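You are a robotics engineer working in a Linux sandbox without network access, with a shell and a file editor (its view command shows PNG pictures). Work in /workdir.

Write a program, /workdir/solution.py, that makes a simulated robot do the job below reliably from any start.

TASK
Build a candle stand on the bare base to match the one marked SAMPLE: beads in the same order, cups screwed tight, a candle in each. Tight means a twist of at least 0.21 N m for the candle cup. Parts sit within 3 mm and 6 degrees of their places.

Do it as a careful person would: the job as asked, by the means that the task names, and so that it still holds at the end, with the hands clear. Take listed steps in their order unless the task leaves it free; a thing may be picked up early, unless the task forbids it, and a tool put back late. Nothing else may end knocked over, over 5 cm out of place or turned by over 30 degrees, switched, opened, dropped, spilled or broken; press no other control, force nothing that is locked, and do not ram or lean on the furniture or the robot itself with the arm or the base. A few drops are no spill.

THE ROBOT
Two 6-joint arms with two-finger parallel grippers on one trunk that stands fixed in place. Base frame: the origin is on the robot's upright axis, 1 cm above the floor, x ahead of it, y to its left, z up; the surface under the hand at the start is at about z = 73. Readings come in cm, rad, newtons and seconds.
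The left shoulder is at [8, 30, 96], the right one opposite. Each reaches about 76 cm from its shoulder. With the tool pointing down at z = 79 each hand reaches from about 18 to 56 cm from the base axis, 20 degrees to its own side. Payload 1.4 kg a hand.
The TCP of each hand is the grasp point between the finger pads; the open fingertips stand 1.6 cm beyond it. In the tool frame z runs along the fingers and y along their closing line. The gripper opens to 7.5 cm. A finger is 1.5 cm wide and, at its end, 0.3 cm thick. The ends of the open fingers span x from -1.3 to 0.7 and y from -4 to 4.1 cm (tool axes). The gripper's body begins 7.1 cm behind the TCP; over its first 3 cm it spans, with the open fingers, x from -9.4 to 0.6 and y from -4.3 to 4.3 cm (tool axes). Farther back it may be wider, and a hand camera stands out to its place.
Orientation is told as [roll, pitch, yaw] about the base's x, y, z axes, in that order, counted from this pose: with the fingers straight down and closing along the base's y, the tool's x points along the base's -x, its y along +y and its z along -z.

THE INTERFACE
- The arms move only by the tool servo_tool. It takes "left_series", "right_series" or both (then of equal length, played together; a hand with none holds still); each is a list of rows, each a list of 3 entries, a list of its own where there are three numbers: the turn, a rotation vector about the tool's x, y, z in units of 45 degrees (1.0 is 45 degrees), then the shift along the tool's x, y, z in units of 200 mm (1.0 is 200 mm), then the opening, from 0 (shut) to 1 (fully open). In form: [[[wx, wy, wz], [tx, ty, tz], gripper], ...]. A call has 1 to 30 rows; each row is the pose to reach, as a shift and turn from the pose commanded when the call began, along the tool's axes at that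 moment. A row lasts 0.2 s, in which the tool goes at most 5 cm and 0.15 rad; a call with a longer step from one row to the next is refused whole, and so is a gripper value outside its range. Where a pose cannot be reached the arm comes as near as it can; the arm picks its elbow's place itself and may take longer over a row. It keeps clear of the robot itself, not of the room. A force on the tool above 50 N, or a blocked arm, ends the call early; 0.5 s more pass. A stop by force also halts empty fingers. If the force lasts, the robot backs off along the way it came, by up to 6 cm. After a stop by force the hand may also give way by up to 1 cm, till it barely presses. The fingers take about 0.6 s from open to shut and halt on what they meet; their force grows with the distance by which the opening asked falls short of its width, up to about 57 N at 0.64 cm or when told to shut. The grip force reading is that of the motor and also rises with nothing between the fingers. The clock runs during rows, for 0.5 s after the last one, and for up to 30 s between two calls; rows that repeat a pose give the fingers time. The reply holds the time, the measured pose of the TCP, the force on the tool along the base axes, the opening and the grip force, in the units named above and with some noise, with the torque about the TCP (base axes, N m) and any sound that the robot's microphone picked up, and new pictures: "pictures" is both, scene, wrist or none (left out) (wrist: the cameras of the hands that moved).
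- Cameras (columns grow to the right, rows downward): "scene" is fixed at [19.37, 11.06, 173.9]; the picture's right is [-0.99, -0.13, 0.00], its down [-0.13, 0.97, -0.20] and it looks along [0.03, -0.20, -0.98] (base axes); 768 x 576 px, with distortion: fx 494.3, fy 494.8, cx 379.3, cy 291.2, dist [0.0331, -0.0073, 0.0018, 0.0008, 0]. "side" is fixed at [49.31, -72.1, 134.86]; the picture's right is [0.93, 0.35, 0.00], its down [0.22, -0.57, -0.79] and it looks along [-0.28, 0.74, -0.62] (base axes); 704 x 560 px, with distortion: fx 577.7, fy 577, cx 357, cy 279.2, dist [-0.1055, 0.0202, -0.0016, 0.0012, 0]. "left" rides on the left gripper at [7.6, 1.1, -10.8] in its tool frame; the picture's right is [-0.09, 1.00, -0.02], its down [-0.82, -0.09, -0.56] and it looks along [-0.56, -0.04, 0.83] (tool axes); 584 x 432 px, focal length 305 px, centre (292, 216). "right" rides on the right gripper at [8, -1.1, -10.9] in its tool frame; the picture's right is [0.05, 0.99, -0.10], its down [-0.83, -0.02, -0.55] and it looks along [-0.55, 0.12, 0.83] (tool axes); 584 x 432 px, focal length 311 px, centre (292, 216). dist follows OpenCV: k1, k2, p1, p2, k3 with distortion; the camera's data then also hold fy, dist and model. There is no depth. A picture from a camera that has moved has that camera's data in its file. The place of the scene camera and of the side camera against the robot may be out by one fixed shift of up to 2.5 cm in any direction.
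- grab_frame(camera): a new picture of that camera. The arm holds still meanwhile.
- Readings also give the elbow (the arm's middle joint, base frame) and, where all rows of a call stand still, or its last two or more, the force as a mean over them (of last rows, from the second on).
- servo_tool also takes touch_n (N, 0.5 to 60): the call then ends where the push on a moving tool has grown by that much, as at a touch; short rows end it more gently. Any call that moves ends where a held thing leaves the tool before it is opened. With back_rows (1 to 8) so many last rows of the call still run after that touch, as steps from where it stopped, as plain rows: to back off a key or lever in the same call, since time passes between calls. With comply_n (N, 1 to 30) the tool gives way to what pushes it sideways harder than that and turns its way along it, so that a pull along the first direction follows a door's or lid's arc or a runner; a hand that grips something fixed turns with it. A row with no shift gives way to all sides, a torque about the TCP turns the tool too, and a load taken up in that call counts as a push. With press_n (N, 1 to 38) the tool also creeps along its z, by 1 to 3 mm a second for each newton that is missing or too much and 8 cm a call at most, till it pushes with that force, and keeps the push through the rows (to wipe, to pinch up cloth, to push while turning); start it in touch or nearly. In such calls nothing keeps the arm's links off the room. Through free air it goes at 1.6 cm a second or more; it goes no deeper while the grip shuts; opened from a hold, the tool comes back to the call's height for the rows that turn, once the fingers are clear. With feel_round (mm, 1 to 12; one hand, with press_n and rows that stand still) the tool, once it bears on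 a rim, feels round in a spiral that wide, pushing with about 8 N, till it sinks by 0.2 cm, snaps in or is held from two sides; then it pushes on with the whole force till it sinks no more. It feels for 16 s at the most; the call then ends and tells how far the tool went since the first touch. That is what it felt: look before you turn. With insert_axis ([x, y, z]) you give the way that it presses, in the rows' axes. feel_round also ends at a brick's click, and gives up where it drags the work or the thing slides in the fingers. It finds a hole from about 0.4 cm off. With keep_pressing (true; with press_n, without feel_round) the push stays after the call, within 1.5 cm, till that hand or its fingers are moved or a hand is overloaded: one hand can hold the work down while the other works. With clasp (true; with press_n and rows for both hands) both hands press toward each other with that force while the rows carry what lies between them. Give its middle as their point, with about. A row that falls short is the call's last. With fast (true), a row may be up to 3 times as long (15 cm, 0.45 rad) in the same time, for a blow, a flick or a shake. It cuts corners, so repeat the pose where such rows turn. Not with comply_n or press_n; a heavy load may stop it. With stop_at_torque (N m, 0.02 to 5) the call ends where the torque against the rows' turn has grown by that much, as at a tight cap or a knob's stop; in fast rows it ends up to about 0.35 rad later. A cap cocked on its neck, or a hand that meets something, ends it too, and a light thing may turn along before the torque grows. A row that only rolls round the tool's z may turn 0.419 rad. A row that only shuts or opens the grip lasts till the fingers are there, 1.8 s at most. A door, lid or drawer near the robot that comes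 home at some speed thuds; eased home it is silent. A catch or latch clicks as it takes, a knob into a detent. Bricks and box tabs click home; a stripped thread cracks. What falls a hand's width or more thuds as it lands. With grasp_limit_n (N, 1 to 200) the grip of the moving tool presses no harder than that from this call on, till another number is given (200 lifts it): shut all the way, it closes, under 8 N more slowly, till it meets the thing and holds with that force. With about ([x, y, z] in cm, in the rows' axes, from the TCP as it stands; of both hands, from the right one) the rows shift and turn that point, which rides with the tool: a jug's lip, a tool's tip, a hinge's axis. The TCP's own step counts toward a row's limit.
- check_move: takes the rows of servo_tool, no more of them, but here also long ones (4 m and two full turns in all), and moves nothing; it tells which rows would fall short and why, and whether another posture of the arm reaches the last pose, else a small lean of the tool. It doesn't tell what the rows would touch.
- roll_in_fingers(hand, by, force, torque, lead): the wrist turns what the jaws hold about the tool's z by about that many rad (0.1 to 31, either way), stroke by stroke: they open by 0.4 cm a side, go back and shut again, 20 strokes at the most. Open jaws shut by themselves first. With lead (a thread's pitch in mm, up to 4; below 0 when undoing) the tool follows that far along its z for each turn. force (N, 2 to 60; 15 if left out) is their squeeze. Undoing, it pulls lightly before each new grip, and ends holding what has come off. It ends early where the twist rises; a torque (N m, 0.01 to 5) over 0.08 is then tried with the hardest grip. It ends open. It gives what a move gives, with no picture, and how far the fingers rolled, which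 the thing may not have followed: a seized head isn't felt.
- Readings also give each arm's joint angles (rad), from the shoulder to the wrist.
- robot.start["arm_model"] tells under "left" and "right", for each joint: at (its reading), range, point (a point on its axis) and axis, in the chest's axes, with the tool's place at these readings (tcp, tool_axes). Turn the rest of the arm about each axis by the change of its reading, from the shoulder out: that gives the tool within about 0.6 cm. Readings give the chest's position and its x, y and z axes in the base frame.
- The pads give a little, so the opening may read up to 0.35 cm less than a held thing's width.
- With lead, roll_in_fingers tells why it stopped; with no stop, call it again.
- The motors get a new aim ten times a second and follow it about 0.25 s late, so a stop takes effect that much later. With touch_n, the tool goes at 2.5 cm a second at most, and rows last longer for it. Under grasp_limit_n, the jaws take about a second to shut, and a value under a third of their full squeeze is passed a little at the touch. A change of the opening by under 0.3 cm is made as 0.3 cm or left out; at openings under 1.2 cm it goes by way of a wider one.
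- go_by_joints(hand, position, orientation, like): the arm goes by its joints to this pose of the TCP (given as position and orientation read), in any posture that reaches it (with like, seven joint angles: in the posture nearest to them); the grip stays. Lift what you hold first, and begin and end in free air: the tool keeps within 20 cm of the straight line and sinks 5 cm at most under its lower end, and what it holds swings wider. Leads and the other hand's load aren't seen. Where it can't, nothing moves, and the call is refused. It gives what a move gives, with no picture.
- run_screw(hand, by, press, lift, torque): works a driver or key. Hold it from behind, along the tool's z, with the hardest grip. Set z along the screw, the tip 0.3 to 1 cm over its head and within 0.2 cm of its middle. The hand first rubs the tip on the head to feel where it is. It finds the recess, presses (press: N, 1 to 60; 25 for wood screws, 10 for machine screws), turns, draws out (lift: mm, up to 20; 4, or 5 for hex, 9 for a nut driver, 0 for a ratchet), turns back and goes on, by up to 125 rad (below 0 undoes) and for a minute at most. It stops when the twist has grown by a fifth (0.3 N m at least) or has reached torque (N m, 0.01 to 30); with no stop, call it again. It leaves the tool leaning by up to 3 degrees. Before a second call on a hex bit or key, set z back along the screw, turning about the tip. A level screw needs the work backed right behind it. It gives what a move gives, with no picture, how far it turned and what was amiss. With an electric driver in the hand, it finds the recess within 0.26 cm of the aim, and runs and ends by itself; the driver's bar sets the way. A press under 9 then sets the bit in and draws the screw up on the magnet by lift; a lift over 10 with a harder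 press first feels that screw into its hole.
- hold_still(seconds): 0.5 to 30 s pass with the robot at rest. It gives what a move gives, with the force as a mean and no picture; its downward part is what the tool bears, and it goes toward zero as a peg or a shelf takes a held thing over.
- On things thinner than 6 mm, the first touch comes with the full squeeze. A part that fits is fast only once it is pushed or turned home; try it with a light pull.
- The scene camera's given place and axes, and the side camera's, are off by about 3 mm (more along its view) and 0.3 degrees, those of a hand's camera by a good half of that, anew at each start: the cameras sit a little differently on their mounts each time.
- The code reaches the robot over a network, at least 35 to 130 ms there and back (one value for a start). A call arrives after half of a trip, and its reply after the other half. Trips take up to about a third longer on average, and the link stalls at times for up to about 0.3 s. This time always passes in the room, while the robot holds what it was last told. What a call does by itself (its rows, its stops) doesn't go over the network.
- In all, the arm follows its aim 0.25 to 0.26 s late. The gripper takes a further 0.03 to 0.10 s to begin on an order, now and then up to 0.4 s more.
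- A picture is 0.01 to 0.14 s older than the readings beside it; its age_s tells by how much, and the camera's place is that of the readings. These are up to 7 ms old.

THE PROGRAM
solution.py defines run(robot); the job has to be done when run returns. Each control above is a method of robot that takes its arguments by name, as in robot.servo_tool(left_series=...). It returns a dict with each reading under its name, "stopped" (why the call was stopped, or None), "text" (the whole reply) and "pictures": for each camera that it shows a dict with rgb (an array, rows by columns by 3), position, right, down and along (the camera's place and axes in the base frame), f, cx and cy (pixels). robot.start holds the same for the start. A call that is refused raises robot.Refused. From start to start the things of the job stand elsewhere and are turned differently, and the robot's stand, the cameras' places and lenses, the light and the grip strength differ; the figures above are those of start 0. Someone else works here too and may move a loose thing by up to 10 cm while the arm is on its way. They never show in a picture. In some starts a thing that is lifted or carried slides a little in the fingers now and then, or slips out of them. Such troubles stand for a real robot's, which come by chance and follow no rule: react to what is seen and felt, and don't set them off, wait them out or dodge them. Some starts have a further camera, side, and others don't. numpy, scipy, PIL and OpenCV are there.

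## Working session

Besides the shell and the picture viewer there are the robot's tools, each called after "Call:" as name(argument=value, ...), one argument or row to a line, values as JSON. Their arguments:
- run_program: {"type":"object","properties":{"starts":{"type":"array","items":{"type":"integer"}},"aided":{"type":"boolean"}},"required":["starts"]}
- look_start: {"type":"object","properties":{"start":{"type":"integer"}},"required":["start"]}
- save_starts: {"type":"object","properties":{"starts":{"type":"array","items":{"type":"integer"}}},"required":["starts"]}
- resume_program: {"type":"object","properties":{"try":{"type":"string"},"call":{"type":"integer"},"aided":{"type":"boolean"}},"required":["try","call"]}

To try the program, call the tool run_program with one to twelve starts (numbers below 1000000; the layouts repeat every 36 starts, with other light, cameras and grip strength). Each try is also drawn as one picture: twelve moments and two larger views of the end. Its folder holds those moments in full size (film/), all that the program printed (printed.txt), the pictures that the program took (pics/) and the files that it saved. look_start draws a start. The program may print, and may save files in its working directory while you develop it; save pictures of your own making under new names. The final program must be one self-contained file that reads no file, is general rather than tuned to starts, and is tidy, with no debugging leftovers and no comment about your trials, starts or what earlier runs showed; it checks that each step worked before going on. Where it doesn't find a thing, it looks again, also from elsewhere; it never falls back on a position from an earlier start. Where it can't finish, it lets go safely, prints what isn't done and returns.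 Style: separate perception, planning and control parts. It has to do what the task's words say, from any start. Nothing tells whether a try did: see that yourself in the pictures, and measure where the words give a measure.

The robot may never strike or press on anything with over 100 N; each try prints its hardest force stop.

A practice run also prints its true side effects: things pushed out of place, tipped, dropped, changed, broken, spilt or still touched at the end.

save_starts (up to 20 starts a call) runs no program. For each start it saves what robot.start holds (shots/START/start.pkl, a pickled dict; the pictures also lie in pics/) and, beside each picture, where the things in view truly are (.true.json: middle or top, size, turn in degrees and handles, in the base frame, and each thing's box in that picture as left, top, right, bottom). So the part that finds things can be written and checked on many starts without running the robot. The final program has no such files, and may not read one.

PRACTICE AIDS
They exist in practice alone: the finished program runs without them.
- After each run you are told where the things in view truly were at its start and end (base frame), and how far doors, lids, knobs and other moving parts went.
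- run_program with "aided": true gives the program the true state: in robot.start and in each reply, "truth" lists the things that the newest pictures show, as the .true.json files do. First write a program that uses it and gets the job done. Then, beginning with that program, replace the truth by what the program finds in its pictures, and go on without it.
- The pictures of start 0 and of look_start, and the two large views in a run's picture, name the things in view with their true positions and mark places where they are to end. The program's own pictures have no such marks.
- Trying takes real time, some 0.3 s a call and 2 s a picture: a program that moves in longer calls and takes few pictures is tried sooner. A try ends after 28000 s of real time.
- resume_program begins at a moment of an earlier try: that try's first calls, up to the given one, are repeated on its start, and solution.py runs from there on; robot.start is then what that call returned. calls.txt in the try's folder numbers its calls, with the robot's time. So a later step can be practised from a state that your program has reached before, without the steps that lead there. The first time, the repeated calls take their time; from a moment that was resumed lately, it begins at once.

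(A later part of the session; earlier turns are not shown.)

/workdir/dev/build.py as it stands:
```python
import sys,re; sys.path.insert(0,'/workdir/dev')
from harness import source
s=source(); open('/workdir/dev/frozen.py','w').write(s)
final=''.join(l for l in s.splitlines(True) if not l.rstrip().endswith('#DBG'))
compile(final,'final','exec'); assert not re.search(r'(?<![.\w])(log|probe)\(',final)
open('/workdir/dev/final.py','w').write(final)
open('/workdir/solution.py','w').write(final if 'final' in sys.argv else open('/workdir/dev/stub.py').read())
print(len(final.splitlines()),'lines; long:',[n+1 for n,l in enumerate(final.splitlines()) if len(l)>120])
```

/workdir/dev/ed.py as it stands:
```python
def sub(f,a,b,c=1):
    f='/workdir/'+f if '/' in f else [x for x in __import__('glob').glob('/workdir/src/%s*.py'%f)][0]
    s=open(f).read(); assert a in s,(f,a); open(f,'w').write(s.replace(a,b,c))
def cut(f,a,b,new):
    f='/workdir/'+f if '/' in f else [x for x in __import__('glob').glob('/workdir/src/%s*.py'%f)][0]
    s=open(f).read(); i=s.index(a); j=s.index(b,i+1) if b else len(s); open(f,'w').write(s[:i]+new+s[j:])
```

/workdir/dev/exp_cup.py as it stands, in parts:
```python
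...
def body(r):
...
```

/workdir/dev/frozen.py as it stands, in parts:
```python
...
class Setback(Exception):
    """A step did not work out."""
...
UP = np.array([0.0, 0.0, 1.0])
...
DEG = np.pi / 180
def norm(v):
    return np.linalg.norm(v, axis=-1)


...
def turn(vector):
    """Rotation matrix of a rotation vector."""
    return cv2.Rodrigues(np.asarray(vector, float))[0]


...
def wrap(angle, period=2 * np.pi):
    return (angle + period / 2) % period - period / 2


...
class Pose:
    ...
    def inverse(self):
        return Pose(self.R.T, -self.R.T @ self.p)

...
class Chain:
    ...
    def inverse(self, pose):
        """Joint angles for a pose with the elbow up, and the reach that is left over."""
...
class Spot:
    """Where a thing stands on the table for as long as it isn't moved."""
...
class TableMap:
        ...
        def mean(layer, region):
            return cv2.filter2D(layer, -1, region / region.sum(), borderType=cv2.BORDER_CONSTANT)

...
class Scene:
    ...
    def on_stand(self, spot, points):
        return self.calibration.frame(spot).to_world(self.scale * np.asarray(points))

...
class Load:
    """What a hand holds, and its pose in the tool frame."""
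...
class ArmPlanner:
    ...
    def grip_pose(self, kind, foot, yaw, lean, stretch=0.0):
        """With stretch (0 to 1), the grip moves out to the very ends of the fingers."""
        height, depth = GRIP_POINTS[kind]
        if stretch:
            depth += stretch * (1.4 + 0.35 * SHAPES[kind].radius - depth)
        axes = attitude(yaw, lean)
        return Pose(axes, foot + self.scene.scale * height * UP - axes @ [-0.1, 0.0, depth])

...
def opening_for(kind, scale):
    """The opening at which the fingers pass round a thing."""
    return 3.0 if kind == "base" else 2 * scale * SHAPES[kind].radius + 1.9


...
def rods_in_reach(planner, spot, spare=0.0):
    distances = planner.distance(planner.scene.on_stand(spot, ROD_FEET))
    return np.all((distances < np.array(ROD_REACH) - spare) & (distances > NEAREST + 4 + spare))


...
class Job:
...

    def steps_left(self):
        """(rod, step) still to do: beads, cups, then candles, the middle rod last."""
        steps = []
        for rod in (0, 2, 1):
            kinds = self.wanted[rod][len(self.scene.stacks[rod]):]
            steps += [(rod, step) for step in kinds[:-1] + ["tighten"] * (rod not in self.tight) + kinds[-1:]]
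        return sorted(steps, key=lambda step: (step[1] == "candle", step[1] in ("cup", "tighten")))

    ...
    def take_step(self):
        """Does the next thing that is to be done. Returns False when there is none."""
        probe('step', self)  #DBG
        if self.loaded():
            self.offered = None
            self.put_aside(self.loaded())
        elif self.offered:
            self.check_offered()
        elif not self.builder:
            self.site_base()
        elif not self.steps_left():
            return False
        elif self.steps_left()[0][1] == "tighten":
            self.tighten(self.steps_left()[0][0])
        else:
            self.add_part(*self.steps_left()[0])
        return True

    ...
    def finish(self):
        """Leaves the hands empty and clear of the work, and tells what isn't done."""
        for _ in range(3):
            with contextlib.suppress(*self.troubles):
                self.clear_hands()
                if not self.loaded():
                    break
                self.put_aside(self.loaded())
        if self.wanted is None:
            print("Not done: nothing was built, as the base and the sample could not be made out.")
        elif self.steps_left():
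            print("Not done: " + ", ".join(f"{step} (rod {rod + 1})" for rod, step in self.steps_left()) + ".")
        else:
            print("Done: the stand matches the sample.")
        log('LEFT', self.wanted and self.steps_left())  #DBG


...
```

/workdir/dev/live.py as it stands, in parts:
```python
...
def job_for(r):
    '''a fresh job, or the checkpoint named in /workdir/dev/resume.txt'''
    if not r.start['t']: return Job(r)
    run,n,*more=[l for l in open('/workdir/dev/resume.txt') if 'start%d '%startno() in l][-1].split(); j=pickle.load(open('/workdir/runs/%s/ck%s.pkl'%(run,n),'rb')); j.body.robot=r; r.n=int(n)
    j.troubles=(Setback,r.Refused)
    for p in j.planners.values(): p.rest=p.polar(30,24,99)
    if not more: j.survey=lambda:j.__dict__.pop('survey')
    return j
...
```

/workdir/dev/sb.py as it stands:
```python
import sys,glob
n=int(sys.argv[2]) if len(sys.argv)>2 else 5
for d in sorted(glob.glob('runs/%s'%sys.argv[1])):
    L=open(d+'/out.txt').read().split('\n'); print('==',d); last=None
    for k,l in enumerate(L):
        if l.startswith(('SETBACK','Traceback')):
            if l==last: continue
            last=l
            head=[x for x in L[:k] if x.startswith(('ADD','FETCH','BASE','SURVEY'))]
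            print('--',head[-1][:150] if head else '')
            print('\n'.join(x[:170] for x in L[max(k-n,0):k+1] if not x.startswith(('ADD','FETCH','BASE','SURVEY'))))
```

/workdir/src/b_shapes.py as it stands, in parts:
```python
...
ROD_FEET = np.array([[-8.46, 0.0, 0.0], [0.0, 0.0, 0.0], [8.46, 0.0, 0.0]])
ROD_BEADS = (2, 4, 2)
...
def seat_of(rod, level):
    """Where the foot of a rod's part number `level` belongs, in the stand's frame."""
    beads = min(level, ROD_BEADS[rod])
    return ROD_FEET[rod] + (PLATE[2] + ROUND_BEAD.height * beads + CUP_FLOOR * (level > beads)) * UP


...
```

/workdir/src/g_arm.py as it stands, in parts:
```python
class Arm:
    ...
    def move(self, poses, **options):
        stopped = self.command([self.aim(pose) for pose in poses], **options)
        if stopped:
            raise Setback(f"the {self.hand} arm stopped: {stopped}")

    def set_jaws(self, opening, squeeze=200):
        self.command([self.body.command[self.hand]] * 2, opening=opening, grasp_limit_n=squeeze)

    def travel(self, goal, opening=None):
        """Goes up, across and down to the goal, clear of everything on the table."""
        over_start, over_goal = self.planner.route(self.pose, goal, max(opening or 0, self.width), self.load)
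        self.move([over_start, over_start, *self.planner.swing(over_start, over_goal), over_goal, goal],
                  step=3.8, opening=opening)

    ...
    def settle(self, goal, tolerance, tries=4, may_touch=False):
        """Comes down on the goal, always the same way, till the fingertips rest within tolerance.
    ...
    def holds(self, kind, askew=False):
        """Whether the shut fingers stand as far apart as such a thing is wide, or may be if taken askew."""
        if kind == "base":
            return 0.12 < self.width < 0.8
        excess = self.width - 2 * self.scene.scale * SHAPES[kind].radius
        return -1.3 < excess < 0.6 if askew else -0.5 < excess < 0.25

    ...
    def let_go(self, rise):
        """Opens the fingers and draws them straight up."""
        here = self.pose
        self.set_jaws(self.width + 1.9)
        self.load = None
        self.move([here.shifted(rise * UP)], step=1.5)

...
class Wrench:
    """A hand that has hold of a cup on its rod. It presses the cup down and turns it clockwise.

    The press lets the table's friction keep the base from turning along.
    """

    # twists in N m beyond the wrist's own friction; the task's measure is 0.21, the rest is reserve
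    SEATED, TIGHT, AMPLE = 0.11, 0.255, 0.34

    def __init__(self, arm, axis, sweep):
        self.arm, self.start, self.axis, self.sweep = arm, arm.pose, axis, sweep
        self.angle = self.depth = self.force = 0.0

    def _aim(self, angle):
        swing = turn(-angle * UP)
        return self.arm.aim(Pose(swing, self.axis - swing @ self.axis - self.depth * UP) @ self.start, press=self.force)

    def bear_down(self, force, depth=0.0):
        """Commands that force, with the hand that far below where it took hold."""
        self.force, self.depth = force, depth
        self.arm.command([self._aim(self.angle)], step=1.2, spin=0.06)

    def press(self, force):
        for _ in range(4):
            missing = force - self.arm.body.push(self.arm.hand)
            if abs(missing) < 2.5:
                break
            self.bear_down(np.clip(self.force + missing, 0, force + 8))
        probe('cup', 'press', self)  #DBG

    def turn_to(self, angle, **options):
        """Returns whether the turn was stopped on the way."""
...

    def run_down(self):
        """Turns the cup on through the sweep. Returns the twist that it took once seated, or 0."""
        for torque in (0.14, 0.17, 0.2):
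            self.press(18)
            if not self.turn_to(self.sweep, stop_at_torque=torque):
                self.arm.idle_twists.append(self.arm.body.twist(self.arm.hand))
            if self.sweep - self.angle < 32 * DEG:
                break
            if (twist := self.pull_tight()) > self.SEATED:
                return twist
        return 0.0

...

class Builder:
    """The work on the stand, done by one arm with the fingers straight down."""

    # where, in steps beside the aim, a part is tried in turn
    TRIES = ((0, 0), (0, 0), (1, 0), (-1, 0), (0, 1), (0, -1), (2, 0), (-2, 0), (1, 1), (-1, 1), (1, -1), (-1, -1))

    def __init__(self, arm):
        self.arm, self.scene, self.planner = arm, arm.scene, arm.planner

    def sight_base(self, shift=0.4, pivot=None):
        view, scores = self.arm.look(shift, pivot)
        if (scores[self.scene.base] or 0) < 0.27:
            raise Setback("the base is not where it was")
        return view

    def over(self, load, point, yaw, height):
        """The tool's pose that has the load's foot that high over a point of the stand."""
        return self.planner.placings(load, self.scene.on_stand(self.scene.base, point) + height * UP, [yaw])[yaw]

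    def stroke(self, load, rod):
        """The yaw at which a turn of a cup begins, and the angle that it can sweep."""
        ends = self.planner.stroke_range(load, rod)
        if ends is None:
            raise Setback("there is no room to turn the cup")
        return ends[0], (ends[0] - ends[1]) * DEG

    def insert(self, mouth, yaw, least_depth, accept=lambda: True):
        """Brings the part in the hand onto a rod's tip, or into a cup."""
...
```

```bash
cd /workdir && grep -E "^X" runs/041_start250/out.txt | cut -c1-160; grep -E "^X" runs/042_start250/out.txt | cut -c1-160
```

```text
X yaw 100 200.0
X air F -0 tz [0.03 0.04 0.05 0.06 0.08 0.03] 0.05 roll [-0.18 -0.17 -0.09 -0.06  0.25 -0.1 ] -0.04 rel [165, 165, 165, 165, 165, 165, 165] base 64 64
X free F 3 tz [0.09 0.06 0.09 0.08 0.07 0.07] 0.07 roll [ 0.02 -0.17 -0.12 -0.09  0.06 -0.2 ] -0.10 rel [165, 163, 159, 155, 151, 149, 145] base 64 63
X free F 16 tz [ 0.02  0.1   0.06 -0.01  0.05  0.05] 0.05 roll [-0.06 -0.08  0.11 -0.07  0.02 -0.04] -0.01 rel [145, 142, 138, 135, 132, 128, 125] base 63 63
X free F 29 tz [0.01 0.04 0.02 0.01 0.09 0.1 ] 0.05 roll [0.2  0.09 0.11 0.15 0.31 0.24] 0.18 rel [124, 122, 118, 115, 111, 107, 104] base 63 63
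X free F 40 tz [0.11 0.09 0.04 0.04 0.05 0.04] 0.05 roll [-0.01 -0.01 -0.11 -0.02 -0.   -0.06] -0.04 rel [104, 101, 97, 94, 90, 87, 83] base 62 62
X stroke False 200.0 (245, 61)
X stroke False 200.0 (45, 61)
X stroke False 200.0 (204, 61)
X stroke False 200.0 (4, 61)
X stroke False 200.0 (238, -11)
X seated F 1 tz [0.16 0.13 0.13 0.13 0.13 0.18] 0.14 roll [ 0.02 -0.07  0.03  0.13 -0.36 -0.27] -0.11 rel [238, 238, 238, 238, 238, 239, 238] base -12 -32
X seated F 15 tz [0.2  0.29 0.29 0.27 0.33 0.25] 0.29 roll [ 0.09  0.1  -0.01  0.24  0.46  0.19] 0.20 rel [238, 237, 235, 236, 235, 235, 235] base -32 -48
X seated F 29 tz [0.44 0.38 0.3  0.39 0.39 0.33] 0.36 roll [0.25 0.33 0.38 0.14 0.29 0.49] 0.33 rel [235, 234, 232, 231, 229, 229, 229] base -49 -61
X seated F 41 tz [0.48 0.49 0.6  0.57 0.55 0.6 ] 0.56 roll [0.25 0.34 0.76 0.51 0.34 0.25] 0.44 rel [228, 227, 226, 224, 223, 222, 223] base -62 -75
X yaw 100 200.0
X   at 30 [0.02, -0.11, 0.06] [-7.5, 6.1, -1.1]
X air F -0 tz [0.03 0.03 0.06 0.04] 0.04 base 64 64
X   at 75 [0.04, 0.03, 0.06] [7.2, -5.7, 0.2]
X air F 0 tz [0.01 0.01 0.05 0.06] 0.04 base 64 64
X   at 120 [0.01, 0.04, 0.06] [-1.3, 2.6, 1.2]
X air F -1 tz [0.03 0.07 0.04 0.04] 0.05 base 64 64
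X   at 165 [0.04, 0.08, 0.08] [4.5, -4.3, -1.2]
X air F -0 tz [0.04 0.04 0.05 0.07] 0.05 base 64 64
X   at 186 [-0.05, 0.06, 0.01] [2.2, -0.4, 0.2]
X air F -1 tz [0.06 0.06 0.09 0.06] 0.07 base 64 64
X   at 30 [0.55, 0.11, 0.04] [-2.9, 0.1, 17.0]
X free F 28 tz [0.07 0.06 0.03 0.07] 0.05 base 63 63
X   at 75 [0.58, 0.23, 0.06] [-1.9, 0.7, 17.3]
X free F 28 tz [ 0.04  0.08  0.02 -0.02] 0.03 base 63 63
X   at 120 [0.54, 0.37, 0.05] [2.9, -4.5, 19.9]
X free F 29 tz [0.07 0.11 0.05 0.11] 0.09 base 63 63
X   at 165 [0.16, 0.09, 0.13] [2.4, -5.1, 17.6]
X free F 28 tz [0.15 0.12 0.14 0.13] 0.13 base 63 63
X   at 186 [0.72, 0.37, 0.08] [2.3, -6.0, 17.7]
X free F 28 tz [0.14 0.12 0.13 0.12] 0.12 base 63 63
X   at 30 [0.05, -0.08, 0.0] [-3.1, 3.7, 15.3]
X free F 28 tz [0.02 0.02 0.1  0.04] 0.05 base 63 63
X   at 75 [0.59, 0.31, 0.06] [-2.3, 0.2, 18.8]
X free F 28 tz [0.05 0.06 0.06 0.04] 0.05 base 63 63
X   at 120 [0.08, -0.3, 0.11] [-4.2, 2.4, 18.7]
X free F 29 tz [0.12 0.1  0.09 0.08] 0.09 base 63 63
X   at 165 [-0.28, -0.29, 0.14] [-1.0, 0.0, 19.4]
X free F 30 tz [0.08 0.14 0.16 0.08] 0.13 base 63 63
X   at 186 [0.55, 0.09, 0.13] [0.9, -4.0, 20.8]
X free F 28 tz [0.08 0.1  0.09 0.11] 0.10 base 63 63
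```

```bash
cd /workdir && ls runs/041_start250 | head -20; cat > dev/t88.py <<'EOF'
import glob,re,sys,numpy as np
for f in sorted(sum([glob.glob('runs/%s/out.txt'%p) for p in sys.argv[1:]],[])):
    prev=None;rod=0;out=[];first={};last={};false=0;nst=0;mx=0
    for l in open(f):
        if m:=re.match(r'ADD (\d) cup',l): rod=int(m.group(1))
        m=re.match(r'\s+cup #(\d+) (\w+) (\S+) d (\S+) dz \S+ \[(.*?)\] (\S+) T \S+ (\S+) \d+ \[.*?\] (\S+)',l)
        if t:=re.match(r'\s+twist (\S+)',l): false+=float(t.group(1))<0.11
        if not m: continue
        n,what,ang,d,F,tw,cy,by=m.groups(); ang,tw,by,cy=float(ang),float(tw),float(by),float(cy)
        mx=max(mx,np.linalg.norm([float(x) for x in F.split(',')]))
        first.setdefault(rod,by); last[rod]=by
        if prev and (what=='stop' or (what=='turn' and ang-prev[0]>20)):
            dy=(prev[1]-by+180)%360-180
            if abs(dy)>=5: out.append('#%s r%d %s %d'%(n,rod,what,dy))
        prev=ang,by
    if first: print(f[5:-8],[int((first[k]-last[k]+180)%360-180) for k in first],'false',false,'F%.0f'%mx,*out[:4])
EOF
python3 dev/t88.py '02[5-9]*' '03[0-3]*' '040*'
```

```text
built.py
calls.txt
film
film.png
out.txt
pics
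printed.txt
rec.pkl
solution.py
views.pkl
025_start17 [-2, 1, -2] false 0 F31
026_start15 [0, -1, 1] false 0 F33
026_start16 [-1, 0, -4] false 0 F30
026_start18 [2, 0, -3] false 0 F32
026_start19 [13, 48, 8] false 0 F32 #588 r2 stop 17
026_start20 [5, 0, 0] false 0 F31
026_start22 [0, -2, -2] false 0 F31
026_start24 [-1, 0, 0] false 0 F31
026_start25 [0, 0, 0] false 0 F32
026_start26 [0, -1, -1] false 0 F31
026_start27 [0, 0, 0] false 0 F31
026_start28 [-1, 0, 0] false 0 F31
028_start23 [0, 0, 0] false 0 F30
028_start30 [-1, 0, 0] false 0 F31
028_start31 [0, 0] false 0 F30
028_start32 [10, 4, 4] false 0 F32
028_start33 [-1, 0, 0] false 0 F30
028_start34 [0, 0, 0] false 0 F31
028_start35 [0, 0, 0] false 0 F31
028_start4 [0, -2, 0] false 0 F30
029_start31 [0] false 0 F31
030_start66 [-1, 0, 1] false 0 F31
030_start68 [0, 6, 0] false 0 F30
030_start69 [0, 0, 0] false 0 F31
030_start70 [0] false 0 F29
033_start229 [0, 0, -1] false 0 F31
033_start230 [0, 0, -1] false 0 F30
033_start231 [0, 0, 0] false 0 F30
033_start232 [1, -1, -3] false 0 F31
033_start233 [-1, 1, -3] false 0 F31
033_start234 [0, 0, -4] false 0 F31
033_start235 [0, 0, 0] false 0 F30
033_start236 [0, 0] false 0 F32
033_start237 [0, 0, 0] false 0 F31
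033_start238 [-1, 1, -1] false 0 F32
033_start240 [8, 11, -2] false 0 F32
033_start245 [0, 0, -1] false 0 F31
040_start236 [0, 0, 0] false 0 F32
040_start239 [11, -151, 0] false 1 F31 #619 r2 stop 35 #733 r2 stop 107
040_start241 [0, -1, 1] false 0 F32
040_start242 [0, 0, 0] false 0 F30
040_start243 [-1, 0, 0] false 0 F29
040_start244 [0, 0, 0] false 0 F31
040_start246 [11, 16, 46] false 1 F31 #663 r1 turn 45
040_start247 [-1, 0, 0] false 0 F31
040_start248 [1, 0, 0] false 0 F31
040_start249 [0, 0, 0] false 0 F29
040_start250 [88] false 0 F31 #504 r0 stop 9
040_start251 [0, 0, 0] false 0 F33
```

```bash
cd /workdir && grep -E "cup #|twist|SETBACK" runs/040_start246/out.txt | awk '{n=substr($2,2)+0} n>=640 && n<=700 || /twist/' | cut -c1-130; echo; grep -E "cup #|twist|SETBACK" runs/040_start239/out.txt | awk '{n=substr($2,2)+0} n>=600 && n<=640 || n>=728 && n<=745 || /twist/' | cut -c1-130
```

```text
  twist 0.28 friction 0.11
  twist 0.32 friction 0.11
   cup #642 press 0 d 0.0 dz -0.21 [3.2, 2.1, 17.3] -0.06 T 85.7 -90.0 0 [40.0, -14.7] 149.0 0
   cup #643 turn 200 d 0.0 dz -0.33 [2.9, 1.1, 16.3] 0.1 T 85.6 70.0 0 [40.0, -14.7] 149.0 0
   cup #650 press 0 d 0.0 dz -0.28 [1.5, 1.0, 17.5] -0.05 T 85.6 70.0 0 [40.0, -14.7] 149.0 0
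   cup #651 stop 135 d 0.0 dz -0.08 [-3.1, -0.8, -0.6] -0.1 T 85.6 -65.0 0 [39.9, -14.8] 150.0 0
   cup #654 press 135 d 0.0 dz -0.97 [0.5, 0.6, 29.5] -0.06 T 85.6 -65.0 0 [40.0, -14.8] 150.0 0
   cup #655 turn 138 d 0.0 dz -1.02 [0.5, -0.3, 28.4] 0.13 T 85.6 -65.0 0 [40.0, -14.8] 150.0 0
   cup #656 turn 142 d 0.0 dz -2.50 [1.6, 0.2, 21.1] 0.06 T 85.6 -61.0 0 [39.9, -14.8] 150.0 0
   cup #657 turn 145 d 0.0 dz -2.94 [2.8, 1.3, 22.1] 0.22 T 85.6 -63.0 0 [39.9, -14.8] 150.0 0
   cup #658 turn 149 d 0.0 dz -2.94 [-0.6, 0.5, 21.4] 0.14 T 85.6 -66.0 0 [39.9, -14.8] 150.0 0
  twist 0.07 friction 0.11
   cup #662 press 149 d 0.0 dz -2.85 [-0.1, 0.3, 13.5] 0.18 T 85.6 -67.0 0 [39.9, -14.8] 150.0 0
   cup #663 turn 200 d 0.0 dz -2.88 [-1.7, 0.6, 14.5] 0.14 T 85.6 -117.0 0 [39.1, -14.8] 105.0 0
   cup #671 press 0 d 0.0 dz -0.25 [-0.3, 0.8, 17.0] 0.04 T 85.6 -119.0 0 [39.4, -15.0] 103.0 0
   cup #672 stop 2 d 0.0 dz 0.04 [5.8, 4.6, 2.8] -0.09 T 85.6 -121.0 0 [39.7, -14.8] 104.0 0
   cup #675 press 2 d 0.0 dz -0.93 [0.9, 0.4, 30.9] -0.01 T 85.6 -121.0 0 [39.6, -14.9] 104.0 0
   cup #676 turn 5 d 0.0 dz -0.95 [-0.9, -2.3, 30.3] 0.3 T 85.6 -122.0 0 [39.6, -14.9] 104.0 0
   cup #677 turn 9 d 0.0 dz -0.99 [-0.2, -0.4, 30.2] 0.38 T 85.6 -125.0 0 [39.5, -14.9] 104.0 0
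   cup #678 turn 12 d 0.0 dz -0.99 [-1.9, -2.5, 30.3] 0.57 T 85.6 -128.0 0 [39.5, -14.9] 103.0 0
  twist 0.36 friction 0.11

  twist 0.29 friction 0.17
  twist 0.03 friction 0.16
   cup #600 press 0 d 0.0 dz -0.51 [3.2, -2.2, 15.6] -0.06 T 81.2 -157.0 0 [40.2, 8.9] -158.0 0
   cup #601 stop 168 d 0.0 dz -0.06 [-3.8, 3.1, 0.5] -0.01 T 81.2 36.0 0 [40.0, 9.3] -158.0 0
   cup #603 press 168 d 0.0 dz -1.21 [2.8, -2.4, 28.4] -0.01 T 81.2 37.0 0 [40.0, 9.3] -158.0 0
   cup #604 turn 171 d 0.0 dz -1.42 [-1.3, -1.2, 26.7] 0.23 T 81.2 34.0 0 [40.0, 9.3] -158.0 0
   cup #605 turn 175 d 0.0 dz -1.32 [0.4, -3.0, 28.0] 0.25 T 81.2 31.0 0 [40.0, 9.3] -158.0 0
   cup #606 turn 178 d 0.0 dz -1.40 [0.4, -1.7, 27.0] 0.28 T 81.2 28.0 0 [40.0, 9.3] -158.0 0
   cup #607 turn 182 d 0.0 dz -1.25 [4.4, -4.2, 27.9] 0.39 T 81.2 24.0 0 [40.0, 9.3] -158.0 0
   cup #608 turn 185 d 0.0 dz -1.49 [4.9, -3.7, 28.1] 0.36 T 81.2 21.0 0 [40.0, 9.4] -158.0 0
   cup #609 turn 189 d 0.0 dz -1.48 [1.1, -1.3, 27.8] 0.28 T 81.2 18.0 0 [40.0, 9.5] -159.0 0
   cup #610 turn 192 d 0.0 dz -1.41 [-0.2, -0.6, 25.4] 0.26 T 81.2 15.0 0 [39.8, 9.9] -161.0 0
  twist 0.23 friction 0.15
   cup #618 press 0 d 0.0 dz -0.52 [-1.6, 0.0, 16.8] 0.07 T 81.2 15.0 0 [39.9, 9.8] -161.0 0
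   cup #619 stop 36 d 0.0 dz 0.03 [5.9, -1.3, 2.0] -0.17 T 81.2 -20.0 0 [40.0, 15.4] 164.0 0
   cup #621 press 36 d 0.0 dz -0.92 [8.0, -1.1, 28.3] -0.27 T 81.2 -20.0 0 [39.9, 15.4] 164.0 0
   cup #622 turn 39 d 0.0 dz -1.06 [-2.0, 1.2, 28.0] 0.25 T 81.2 -21.0 0 [39.9, 15.4] 164.0 0
   cup #623 turn 43 d 0.0 dz -1.08 [-2.6, 2.1, 28.1] 0.3 T 81.2 -24.0 0 [39.9, 15.6] 163.0 0
   cup #624 turn 46 d 0.0 dz -1.05 [-1.2, 1.6, 27.9] 0.3 T 81.2 -27.0 0 [39.9, 15.7] 162.0 0
   cup #625 turn 50 d 0.0 dz -1.02 [-2.3, 1.2, 26.4] 0.26 T 81.2 -31.0 0 [40.1, 16.3] 159.0 0
   cup #626 turn 53 d 0.0 dz -1.01 [-1.7, 2.1, 27.8] 0.27 T 81.2 -35.0 0 [40.3, 16.8] 155.0 0
   cup #627 turn 57 d 0.0 dz -1.00 [-1.8, 0.6, 27.6] 0.28 T 81.2 -38.0 0 [40.4, 17.3] 152.0 0
   cup #628 turn 60 d 0.0 dz -1.11 [-3.1, 2.5, 27.5] 0.38 T 81.2 -42.0 0 [40.6, 17.7] 149.0 0
  twist 0.18 friction 0.15
  twist 0.17 friction 0.15
   cup #728 turn 9 d 0.0 dz -1.40 [-1.2, -0.2, 27.2] 0.24 T 81.2 -71.0 0 [43.3, 21.7] 120.0 0
   cup #729 turn 12 d 0.0 dz -1.39 [-1.9, -0.4, 26.8] 0.26 T 81.2 -75.0 0 [43.7, 22.1] 116.0 0
   cup #730 turn 16 d 0.0 dz -1.36 [-1.1, -0.2, 28.4] 0.25 T 81.2 -78.0 0 [44.1, 22.4] 113.0 0
  twist 0.11 friction 0.15
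   cup #732 press 16 d 0.0 dz -0.52 [-1.0, -0.1, 17.3] 0.11 T 81.2 -79.0 0 [44.3, 22.4] 112.0 0
   cup #733 stop 123 d 0.0 dz 0.02 [-2.4, 1.1, -0.4] -0.11 T 81.2 172.0 0 [54.5, 16.0] 5.0 0
   cup #735 press 123 d 0.0 dz -0.88 [-0.4, 1.0, 28.9] 0.01 T 81.2 173.0 0 [54.5, 16.0] 5.0 0
   cup #736 turn 127 d 0.0 dz -0.88 [2.2, -1.8, 29.0] 0.38 T 81.2 172.0 0 [54.5, 16.0] 4.0 0
   cup #737 turn 130 d 0.0 dz -0.90 [1.7, -2.3, 29.4] 0.47 T 81.2 169.0 0 [54.4, 15.7] 2.0 0
   cup #738 turn 134 d 0.0 dz -0.90 [1.1, -0.1, 27.8] 0.45 T 81.2 166.0 0 [54.3, 15.5] -1.0 0
   cup #739 turn 137 d 0.0 dz -0.92 [0.5, -0.7, 29.1] 0.44 T 81.2 166.0 0 [54.3, 15.5] -1.0 0
   cup #740 turn 141 d 0.0 dz -0.95 [0.4, -1.2, 28.0] 0.43 T 81.2 164.0 0 [54.2, 15.2] -3.0 0
   cup #741 turn 144 d 0.0 dz -0.99 [0.5, -0.9, 29.2] 0.42 T 81.2 161.0 0 [53.9, 14.8] -6.0 0
   cup #742 turn 148 d 0.0 dz -0.99 [-0.8, -0.7, 27.9] 0.46 T 81.2 158.0 0 [53.8, 14.5] -8.0 0
  twist 0.31 friction 0.15
```

```bash
cd /workdir && grep -n "def update" -A62 src/d2_scene.py; grep -n "def give" -A12 src/a_geometry.py; cat dev/stub.py; grep -n "tight" src/*.py dev/live.py dev/sb.py | grep -v g_arm
```

```text
419:    def update(self, view, new_posture, base_shift=0.0, pivot=None):
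420-        """Takes in a new view of the things that are known. Returns how well each one showed.
421-
422-        A touch may have moved the base by base_shift, and turned it clockwise about the rod pivot.
423-        """
424-        if new_posture:
425-            self.align(view)
426-        if base_shift:
427-            guesses = [self.base]
428-            if pivot is not None:
429-                axis = self.on_stand(self.base, ROD_FEET[pivot])[:2]
430-                guesses += [Spot(axis + turn(angle * UP)[:2, :2] @ (self.base.xy - axis), self.base.yaw + angle)
431-                            for angle in np.arange(-7, -50, -7) * DEG]
432-            score, spot = max((self.search_stand([view], guess, self.stacks, base_shift, 0.1) for guess in guesses),
433-                              key=lambda pair: pair[0])
434-            self.base = spot if score > 0.15 else self.base
435-        scores = {part: self.sight_part(view, part, 0.6) for part in self.parts}
436-        if self.base:
437-            scores[self.base] = self.sight_stand(view, self.base, self.stacks, 0.2 if base_shift else 0.5)
438-        self.sight_stand(view, self.sample, self.FULL, 0.5)
439-        self.recent.append(view)
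440-        if len(self.recent) > 20:
441-            self.calibration.forget(self.recent.pop(0))
442-        self.calibration.adjust(3 if new_posture else 2, trusted=view)
443-        return scores
444-
445-    def posts(self, leave_out=()):
446-        """Everything that stands on the table, as upright posts (x, y, radius, top)."""
447-        posts = [np.r_[part.spot.xy, self.scale * part.shape.radius, self.scale * part.shape.top]
448-                 for part in self.parts if part not in leave_out]
449-        plate = [(x, y, 1.5, PLATE[2]) for x in np.linspace(-10.4, 10.4, 10) for y in (-2.6, 0, 2.6)]
450-        stands = {self.sample: plate + [(x, 4.6, 2.2, 3.5) for x in (-3.5, 0, 3.5)]
451-                  + [(x, 0, 2.2, tip + 7.5) for x, tip in zip(ROD_FEET[:, 0], ROD_TIPS)]}
452-        if self.base and self.base not in leave_out:
453-            stands[self.base] = list(plate)
454-            for rod in set(range(len(ROD_BEADS))) - set(leave_out):
455-                x = ROD_FEET[rod, 0]
456-                stands[self.base].append((x, 0, 0.7, ROD_TIPS[rod]))
457-                stands[self.base] += [(x, 0, SHAPES[kind].radius, seat_of(rod, level)[2] + SHAPES[kind].top)
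458-                                      for level, kind in enumerate(self.stacks[rod])]
459-        for spot, local in stands.items():
460-            posts += [np.r_[self.on_stand(spot, (x, y, 0))[:2], self.scale * radius, self.scale * top]
461-                      for x, y, radius, top in local]
462-        return np.vstack([posts, self.clutter]) + [0, 0, 0, self.table]
150:    def give(self, q):
151-        """How far the joints' commands must lead them for the tool to press straight down with 1 N."""
152-        tool, axes, points = self.forward(q)
153-        return np.sum(axes * np.cross(UP, tool.p - points), axis=1) / 100 / self.STIFFNESS
154-
155-    def inverse(self, pose):
156-        """Joint angles for a pose with the elbow up, and the reach that is left over."""
157-        wrist = pose.to_world(self.wrist_in_tool) - self.shoulder
158-        outward = unit(wrist * [1, 1, 0])
159-        last = pose.R[:, 2] @ UP + 1j * (pose.R[:, 2] @ outward)
160-        last *= abs(self.links[2]) / max(abs(last), 1e-9)
161-        span = wrist @ UP + 1j * (wrist @ outward) - last - self.root
162-        upper, fore = abs(self.links[0]), abs(self.links[1])
import sys; sys.path.insert(0,'/workdir/dev')
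import live
def run(robot): live.main(robot)
src/h_job.py:19:        self.tight = set()  # rods whose cups are tight
src/h_job.py:110:            steps += [(rod, step) for step in kinds[:-1] + ["tighten"] * (rod not in self.tight) + kinds[-1:]]
src/h_job.py:111:        return sorted(steps, key=lambda step: (step[1] == "candle", step[1] in ("cup", "tighten")))
src/h_job.py:147:    def tighten(self, rod):
src/h_job.py:149:        self.builder.tighten(rod)
src/h_job.py:150:        self.tight.add(rod)
src/h_job.py:165:        elif self.steps_left()[0][1] == "tighten":
src/h_job.py:166:            self.tighten(self.steps_left()[0][0])
src/h_job.py:182:                setbacks[len(self.tight) + sum(map(len, self.scene.stacks))] += 1
```

```bash
cd /workdir && cp -r src dev/src_before_press && python3 - <<'EOF'
import sys; sys.path.insert(0,'dev')
from ed import *
cut('g_','    # twists in N m beyond','    def _aim(','''    # twists in N m beyond the wrist's own friction; the task's measure is 0.21, the rest is reserve
    SEATED, TIGHT, AMPLE = 0.11, 0.25, 0.34
    LIGHT, FIRM, HARD = 26, 30, 42  # presses in N

    def __init__(self, arm, axis, sweep):
        self.arm, self.start, self.axis, self.sweep = arm, arm.pose, axis, sweep
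        self.angle = self.depth = self.force = 0.0

''')
cut('g_','    def run_down(self):','class Builder:','''    def nudge(self):
        """Turns on by a small step. Returns the twist that the wrist reads."""
        self.turn_to(self.angle + 3.5 * DEG)
        return self.arm.body.twist(self.arm.hand)

    def tare(self):
        """What the wrist reads early in a stroke, on a cup that still runs freely."""
        self.press(self.FIRM)
        return np.mean([self.nudge() for _ in range(6)][1:])

    def run_down(self, tare):
        """Turns the cup on through the sweep. Returns the twist that it took once seated, or 0."""
        for torque in (0.14, 0.17, 0.2):
            self.press(self.LIGHT)
            if not self.turn_to(self.sweep, stop_at_torque=torque):
                self.arm.idle_twists.append(self.arm.body.twist(self.arm.hand))
            if self.sweep - self.angle < 32 * DEG:
                break
            if twist := self.pull_tight(self.FIRM, tare):
                return twist
        return 0.0

    def pull_tight(self, force, tare):
        """Turns on in small steps till the twist is ample or the base gives way. Returns it, or 0 if not seated."""
        friction = np.interp(self.angle / DEG, [10, 140], [tare, max(tare, np.median(self.arm.idle_twists))])
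        self.press(force)
        twists = [0.0]
        for count in range(6):
            twists.append(self.nudge() - friction)
            if np.mean(twists[-2:]) > self.AMPLE:
                log('  twist %.2f friction %.2f' % (np.mean(twists[-2:]), friction))  #DBG
                return np.mean(twists[-2:])
            if count > 2 and np.mean(twists[-3:]) < self.SEATED:
                log('  twist %.2f friction %.2f' % (np.mean(twists[-3:]), friction))  #DBG
                return 0.0
        log('  twist %.2f friction %.2f plateau' % (np.mean(twists[-4:]), friction))  #DBG
        return np.mean(twists[-4:])


''')
cut('g_','    def tighten(self, rod):',None,'''    def turn_base_back(self, wrench, rod):
        """Ends a pull. If the base has turned along, turns it back by the cup, which takes little twist unpressed."""
        yaw = self.scene.base.yaw
        wrench.angle -= 3 * DEG
        wrench.bear_down(0.0)
        self.sight_base(1.0, rod)
        slip = wrap(yaw - self.scene.base.yaw)
        log('  slip %.0f' % (slip / DEG))  #DBG
        if slip > 5 * DEG:
            wrench.turn_to(max(wrench.angle - slip, 0.0) - 2 * DEG)
            self.scene.base = self.scene.turned_base(rod, slip)

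    def tighten(self, rod):
        """Screws the rod's cup down, stroke by stroke. Returns the twist that it has taken."""
        arm, scene, seat = self.arm, self.scene, seat_of(rod, ROD_BEADS[rod])
        cup = Load("cup", self.planner.grip_pose("cup", np.zeros(3), 0.0, 0.0).inverse())
        yaw, sweep = self.stroke(cup, rod)
        arm.travel(self.over(cup, seat, yaw, 3.0), opening_for("cup", scene.scale))
        self.sight_base(1.0)
        twist, pulls = 0.0, []
        for _ in range(int(1800 * DEG / sweep) + 4):
            arm.settle(self.over(cup, seat, yaw, 0.1), 0.18, 2)
            arm.set_jaws(0.0)
            if not arm.holds("cup"):
                raise Setback("the fingers missed the cup")
            wrench = Wrench(arm, scene.on_stand(scene.base, seat), sweep)
            if rod not in self.tares:
                self.tares[rod] = wrench.tare()
                log('  tare %.2f' % self.tares[rod])  #DBG
            twist = wrench.pull_tight(Wrench.HARD, self.tares[rod]) if twist else wrench.run_down(self.tares[rod])
            if twist:
                pulls.append(twist)
                self.turn_base_back(wrench, rod)
                if twist > (Wrench.TIGHT if len(pulls) > 1 else Wrench.AMPLE) or len(pulls) > 2:
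                    arm.let_go(4.0)
                    return max(pulls)
            else:
                wrench.bear_down(0.0)
            arm.set_jaws(opening_for("cup", scene.scale))
            yaws = np.linspace(yaw - wrench.angle / DEG, yaw, 12)
            arm.move([self.over(cup, seat, each, 0.3) for each in yaws], spin=0.4, fast=True)
            self.sight_base(1.0, rod if twist else None)
        raise Setback("the cup doesn't come tight")
''')
sub('g_','''        self.arm, self.scene, self.planner = arm, arm.scene, arm.planner
''','''        self.arm, self.scene, self.planner = arm, arm.scene, arm.planner
        self.tares = {}  # by rod
''')
sub('d2','''                axis = self.on_stand(self.base, ROD_FEET[pivot])[:2]
                guesses += [Spot(axis + turn(angle * UP)[:2, :2] @ (self.base.xy - axis), self.base.yaw + angle)
                            for angle in np.arange(-7, -50, -7) * DEG]
''','''                guesses += [self.turned_base(pivot, angle * DEG) for angle in range(-7, -50, -7)]
''')
sub('d2','''    def update(self, view, new_posture''','''    def turned_base(self, rod, angle):
        """The base's spot after a turn about one of its rods."""
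        axis = self.on_stand(self.base, ROD_FEET[rod])[:2]
        return Spot(axis + turn(angle * UP)[:2, :2] @ (self.base.xy - axis), self.base.yaw + angle)

    def update(self, view, new_posture''')
sub('h_','self.tight = set()  # rods whose cups are tight','self.twists = {}  # by rod: the twist that its cup has been tightened with')
sub('h_','(rod not in self.tight)','(rod not in self.twists)')
sub('h_','''        self.builder.tighten(rod)
        self.tight.add(rod)
''','''        self.twists[rod] = self.builder.tighten(rod)
''')
sub('h_','len(self.tight)','len(self.twists)')
sub('h_','''        elif not self.builder:
''','''        elif not self.builder or self.base_has_strayed():
''')
sub('h_','''    def steps_left(self):''','''    def base_has_strayed(self):
        """Whether the base has got out of the builder's reach while its middle rod still offers a hold."""
        return len(self.scene.stacks[1]) < 3 and not rods_in_reach(self.builder.planner, self.scene.base, -1.0)

    def steps_left(self):''')
sub('h_','''        else:
            print("Done: the stand''','''        elif min(self.twists.values()) < Wrench.TIGHT:
            print(f"Not done for certain: the base turned along at {min(self.twists.values()):.2f} N m on one cup.")
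        else:
            print("Done: the stand''')
sub('dev/live.py','''    if not more:''','''    if hasattr(j,'tight'): j.twists={k:.3 for k in j.tight}
    if j.builder and not hasattr(j.builder,'tares'): j.builder.tares={}
    if not more:''')
EOF
python3 dev/build.py; grep -n -E "ROD_TIPS|ROD_BEADS|^PLATE|BEAD_H" src/b_shapes.py | head; grep -E "^step|^ADD . cup" runs/040_start239/out.txt | tail -22 | tr '\n' ';'
```

```text
2425 lines; long: []
130:PLATE = np.array([11.54, 3.84, 1.6])  # half the length, half the width, the thickness
132:ROD_BEADS = (2, 4, 2)
134:ROD_TIPS = PLATE[2] + ROUND_BEAD.height * np.array(ROD_BEADS) + 0.79
140:    beads = min(level, ROD_BEADS[rod])
146:    if level > ROD_BEADS[rod]:
147:        return seat_of(rod, ROD_BEADS[rod]) + CUP.height * UP
148:    return ROD_FEET[rod] + ROD_TIPS[rod] * UP
173:    bottom, tip = seat_of(rod, beads)[2], ROD_TIPS[rod]
step #356;step #357;ADD 0 cup left [30.15 10.57] t 590;step #380;step #381;step #506;ADD 2 cup left [42.53 17.07] t 874;step #551;step #552;step #698;step #812;step #830;ADD 1 cup left [43.79  6.24] t 1473;step #906;step #914;ADD 1 cup left [41.6  25.18] t 1615;step #947;step #952;step #1018;step #1084;step #1150;step #1216;
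```

```bash
cd /workdir && echo "040_start239 381" >> dev/resume.txt
```

```text
(no output)
```

Call:
resume_program(
  try="040_start239",
  call=381,
  aided=true,
)

```text
start 239: the program ran to its end; ended at 1812 s after 687 calls; force stops 0; side effects: cs base hangs over the edge; picture: runs/043_start239/film.png
truly, at the start (base frame, cm): bare stand base middle [52.5, 1.1, 79.4], turned -88.0 degrees; crystal bead middle [39.8, 21.2, 75.2], turned -2.0 degrees; pearl bead middle [35.2, 37.6, 75.2], turned 120.0 degrees; wax candle middle [36.3, -6.8, 77.3], turned -107.0 degrees; metal bead middle [42.5, 30.1, 75.2], turned 61.0 degrees; pearl bead middle [33.8, 42.7, 75.2], turned 147.0 degrees; crystal bead middle [58.8, 26.5, 75.2], turned -44.0 degrees; metal bead middle [65.9, -9.2, 75.2], turned -18.0 degrees; wax candle middle [38.9, -23.4, 77.3], turned -152.0 degrees; crystal bead middle [35.0, 26.2, 75.2], turned 9.0 degrees; pearl bead middle [49.9, -14.1, 75.2], turned -105.0 degrees; wax candle middle [62.4, -19.7, 77.3], turned 140.0 degrees; candle cup middle [66.2, 2.8, 75.4], turned 176.0 degrees; candle cup middle [31.5, 10.6, 75.4], turned 46.0 degrees; candle cup middle [44.0, 17.1, 75.4], turned -28.0 degrees; earring box middle [32.4, 56.3, 75.0], turned -47.0 degrees
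truly, at the end (base frame, cm): bare stand base middle [31.2, 15.1, 79.4], turned 175.0 degrees; crystal bead middle [39.5, 14.3, 76.8], turned -36.0 degrees; pearl bead middle [23.1, 15.8, 78.9], turned 63.0 degrees; wax candle middle [23.1, 15.8, 84.3], turned -98.0 degrees; metal bead middle [31.2, 15.0, 76.8], turned -14.0 degrees; pearl bead middle [39.4, 14.3, 78.9], turned 57.0 degrees; crystal bead middle [31.2, 15.1, 80.9], turned -36.0 degrees; metal bead middle [31.2, 15.0, 83.0], turned -44.0 degrees; wax candle middle [39.4, 14.3, 84.3], turned -98.0 degrees; crystal bead middle [23.0, 15.9, 76.8], turned -86.0 degrees; pearl bead middle [31.3, 15.1, 78.9], turned 157.0 degrees; wax candle middle [31.2, 15.1, 88.4], turned -178.0 degrees; candle cup middle [31.2, 15.1, 85.3], turned 141.0 degrees; candle cup middle [23.1, 15.8, 81.2], turned -142.0 degrees; candle cup middle [39.4, 14.3, 81.2], turned -2.0 degrees; earring box middle [32.4, 56.3, 75.0], turned -47.0 degrees
Looking again: the base is not where it was.
Done: the stand matches the sample.
```

```bash
cd /workdir && cat > dev/cups.py <<'EOF'
import sys,re
# condensed view of the cup work of one run
prev=None;buf=[]
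for l in open('runs/%s/out.txt'%sys.argv[1]):
    m=re.match(r'\s+cup #(\d+) (\w+) (\S+) d (\S+) dz (\S+) \[(.*?)\] (\S+) T \S+ (\S+) \d+ \[(.*?)\] (\S+)',l)
    if m:
        n,what,ang,d,dz,F,tw,cy,bp,by=m.groups()
        if what=='turn' and prev is not None and 0<float(ang)-prev<6: buf.append('%s/%d/%d'%(tw,(float(cy)-float(by))%360,float(by)))
        else:
            if buf: print('    ',*buf); buf=[]
            if what!='press' or float(F.split(',')[2])>34: print('#'+n,what,ang,'dz',dz,'F',F.split(',')[2],'tw',tw,'rel %d'%((float(cy)-float(by))%360),'base',bp,by)
        prev=float(ang)
    elif re.search(r'twist|tare|slip|SETBACK|ADD . cup|BASE',l):
        if buf: print('    ',*buf); buf=[]
        print(l.rstrip()[:110])
EOF
python3 dev/cups.py 043_start239
```

```text
     0.09/48/-148 0.04/45/-148 0.11/41/-148 0.09/38/-148 0.09/35/-148 0.08/31/-148
  tare 0.08
#395 turn 90 dz -0.77 F  27.4 tw 0.16 rel 322 base 40.2, 5.5 -148.0
#404 turn 90 dz -0.66 F  24.8 tw 0.14 rel 232 base 40.3, 5.6 -149.0
#412 turn 90 dz -0.67 F  23.5 tw 0.16 rel 141 base 40.3, 5.8 -149.0
#421 stop 50 dz -0.05 F  1.3 tw -0.03 rel 90 base 40.3, 5.8 -149.0
     0.09/87/-149 0.17/84/-149 0.13/80/-149 0.12/77/-149
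  twist 0.04 friction 0.10
#429 turn 90 dz -0.82 F  28.6 tw 0.18 rel 51 base 40.2, 5.8 -149.0
#438 turn 90 dz -0.63 F  23.9 tw 0.21 rel 321 base 40.3, 5.9 -150.0
#447 turn 90 dz -0.61 F  25.1 tw 0.16 rel 230 base 40.3, 6.1 -150.0
#455 turn 90 dz -0.65 F  24.3 tw 0.16 rel 140 base 40.4, 6.2 -151.0
#464 turn 90 dz -0.72 F  25.3 tw 0.18 rel 50 base 40.3, 6.3 -151.0
#473 stop 71 dz -0.07 F  0.8 tw -0.04 rel 339 base 40.3, 6.5 -152.0
#484 stop 53 dz -0.02 F  2.7 tw -0.04 rel 287 base 40.2, 6.5 -152.0
     0.2/285/-152 0.12/281/-152 0.12/278/-152 0.13/274/-152
  twist 0.02 friction 0.11
#492 turn 90 dz -0.76 F  27.0 tw 0.16 rel 251 base 40.1, 6.5 -152.0
#500 stop 71 dz -0.04 F  2.6 tw -0.07 rel 180 base 40.0, 6.7 -153.0
#510 stop 46 dz -0.07 F  2.3 tw -0.1 rel 134 base 40.0, 6.8 -153.0
     0.11/131/-153 0.16/128/-153 0.13/123/-153 0.16/120/-153
  twist 0.05 friction 0.10
#518 turn 90 dz -0.70 F  26.7 tw 0.13 rel 90 base 40.0, 6.8 -153.0
#527 stop 22 dz -0.02 F  2.7 tw -0.06 rel 68 base 39.9, 6.9 -153.0
     0.13/66/-153 0.22/63/-153 0.24/60/-153 0.29/57/-153 0.38/55/-154 0.41/51/-154
  twist 0.24 friction 0.09 plateau
  slip 1
#544 press 0 dz -1.29 F  42.8 tw 0.01 rel 51 base 39.9, 7.2 -154.0
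     0.39/51/-154 0.39/49/-154 0.28/48/-156 0.45/45/-156 0.33/45/-159 0.45/43/-160
  twist 0.30 friction 0.08 plateau
  slip 7
#553 turn 9 dz -0.10 F  -0.5 tw -0.23 rel 43 base 38.9, 7.9 -154.0
ADD 2 cup left [42.5  17.08] t 931
#589 turn 170 dz -0.08 F  6.3 tw 0.1 rel 99 base 39.0, 7.9 -154.0
     0.01/95/-154 0.0/91/-154 0.03/88/-154 -0.04/84/-154 -0.03/80/-154 0.06/77/-154
  tare 0.00
#607 turn 170 dz -1.28 F  28.7 tw 0.17 rel 288 base 39.1, 7.9 -154.0
#616 stop 123 dz -0.06 F  2.7 tw -0.04 rel 162 base 38.9, 8.1 -153.0
     0.2/160/-153 0.14/156/-153 0.19/153/-153 0.2/149/-153
  twist 0.04 friction 0.14
#624 turn 170 dz -1.04 F  26.6 tw 0.18 rel 117 base 38.9, 8.1 -153.0
#634 stop 130 dz -0.07 F  1.5 tw -0.1 rel 346 base 38.8, 8.1 -153.0
     0.21/344/-153 0.17/341/-153 0.11/337/-153 0.14/333/-153
  twist -0.01 friction 0.15
#642 turn 170 dz -1.02 F  27.4 tw 0.17 rel 308 base 38.8, 8.1 -153.0
#651 turn 170 dz -0.98 F  27.4 tw 0.14 rel 136 base 38.8, 8.2 -153.0
#660 stop 132 dz -0.11 F  1.8 tw -0.06 rel 4 base 38.6, 8.4 -153.0
     0.16/1/-153 0.09/358/-153 0.16/354/-153 0.11/351/-153
  twist -0.03 friction 0.15
#668 turn 170 dz -1.04 F  27.0 tw 0.17 rel 327 base 38.6, 8.4 -153.0
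#677 stop 116 dz -0.05 F  1.0 tw -0.09 rel 210 base 38.3, 8.6 -152.0
     0.16/208/-152 0.22/204/-152 0.17/201/-152 0.23/198/-152
  twist 0.08 friction 0.13
#685 turn 170 dz -0.97 F  26.3 tw 0.36 rel 190 base 36.6, 14.0 -179.0
SETBACK the base is not where it was
#763 stop 2 dz -0.06 F  4.9 tw -0.22 rel 188 base 33.4, 12.3 172.0
     0.2/188/171 0.24/187/168 0.32/185/166 0.32/185/163 0.23/185/160 0.34/184/157
  twist 0.30 friction 0.00 plateau
  slip 15
#774 turn 2 dz 0.01 F  0.4 tw -0.17 rel 184 base 32.9, 12.5 174.0
#782 press 0 dz -1.58 F  42.0 tw -0.05 rel 184 base 32.7, 12.6 174.0
     0.34/184/173 0.31/184/170 0.42/183/167
  twist 0.36 friction 0.00
  slip 8
#788 turn -2 dz -0.10 F  0.4 tw -0.2 rel 183 base 32.6, 12.7 176.0
ADD 1 cup left [49.13 16.02] t 1394
#841 turn 200 dz -0.12 F  9.0 tw 0.1 rel 217 base 32.6, 12.7 176.0
     0.03/213/176 0.06/210/176 0.05/206/176 0.01/203/176 0.02/199/176 0.02/196/176
  tare 0.03
#861 stop 141 dz -0.15 F  3.9 tw -0.05 rel 75 base 32.5, 12.9 176.0
     0.14/72/176 0.14/69/176 0.17/65/176 0.16/62/176
  twist -0.00 friction 0.16
#868 turn 200 dz -0.94 F  27.3 tw 0.17 rel 16 base 32.5, 12.9 176.0
#878 stop 119 dz -0.09 F  2.9 tw -0.07 rel 257 base 32.4, 13.0 176.0
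     0.15/254/176 0.13/251/176 0.19/247/176 0.2/244/176
  twist 0.03 friction 0.14
#886 turn 200 dz -0.87 F  25.0 tw 0.13 rel 176 base 32.4, 13.1 176.0
#895 stop 191 dz -0.11 F  2.2 tw -0.09 rel 344 base 31.9, 13.7 176.0
#905 stop 109 dz -0.07 F  3.4 tw -0.04 rel 235 base 31.9, 13.7 176.0
     0.1/233/176 0.15/229/176 0.1/226/176 0.15/223/176
  twist 0.00 friction 0.13
#913 turn 200 dz -0.88 F  25.9 tw 0.19 rel 146 base 31.9, 14.0 175.0
#922 stop 123 dz -0.04 F  2.8 tw -0.04 rel 22 base 31.5, 14.4 175.0
     0.15/20/175 0.14/17/175 0.11/13/175 0.15/10/175
  twist -0.01 friction 0.15
#930 stop 170 dz -0.09 F  3.8 tw -0.09 rel 336 base 31.5, 14.8 174.0
#941 stop 1 dz -0.03 F  7.5 tw -0.11 rel 333 base 31.5, 14.7 176.0
     0.3/333/175 0.35/330/175 0.47/327/175
  twist 0.38 friction 0.03
  slip -1
```

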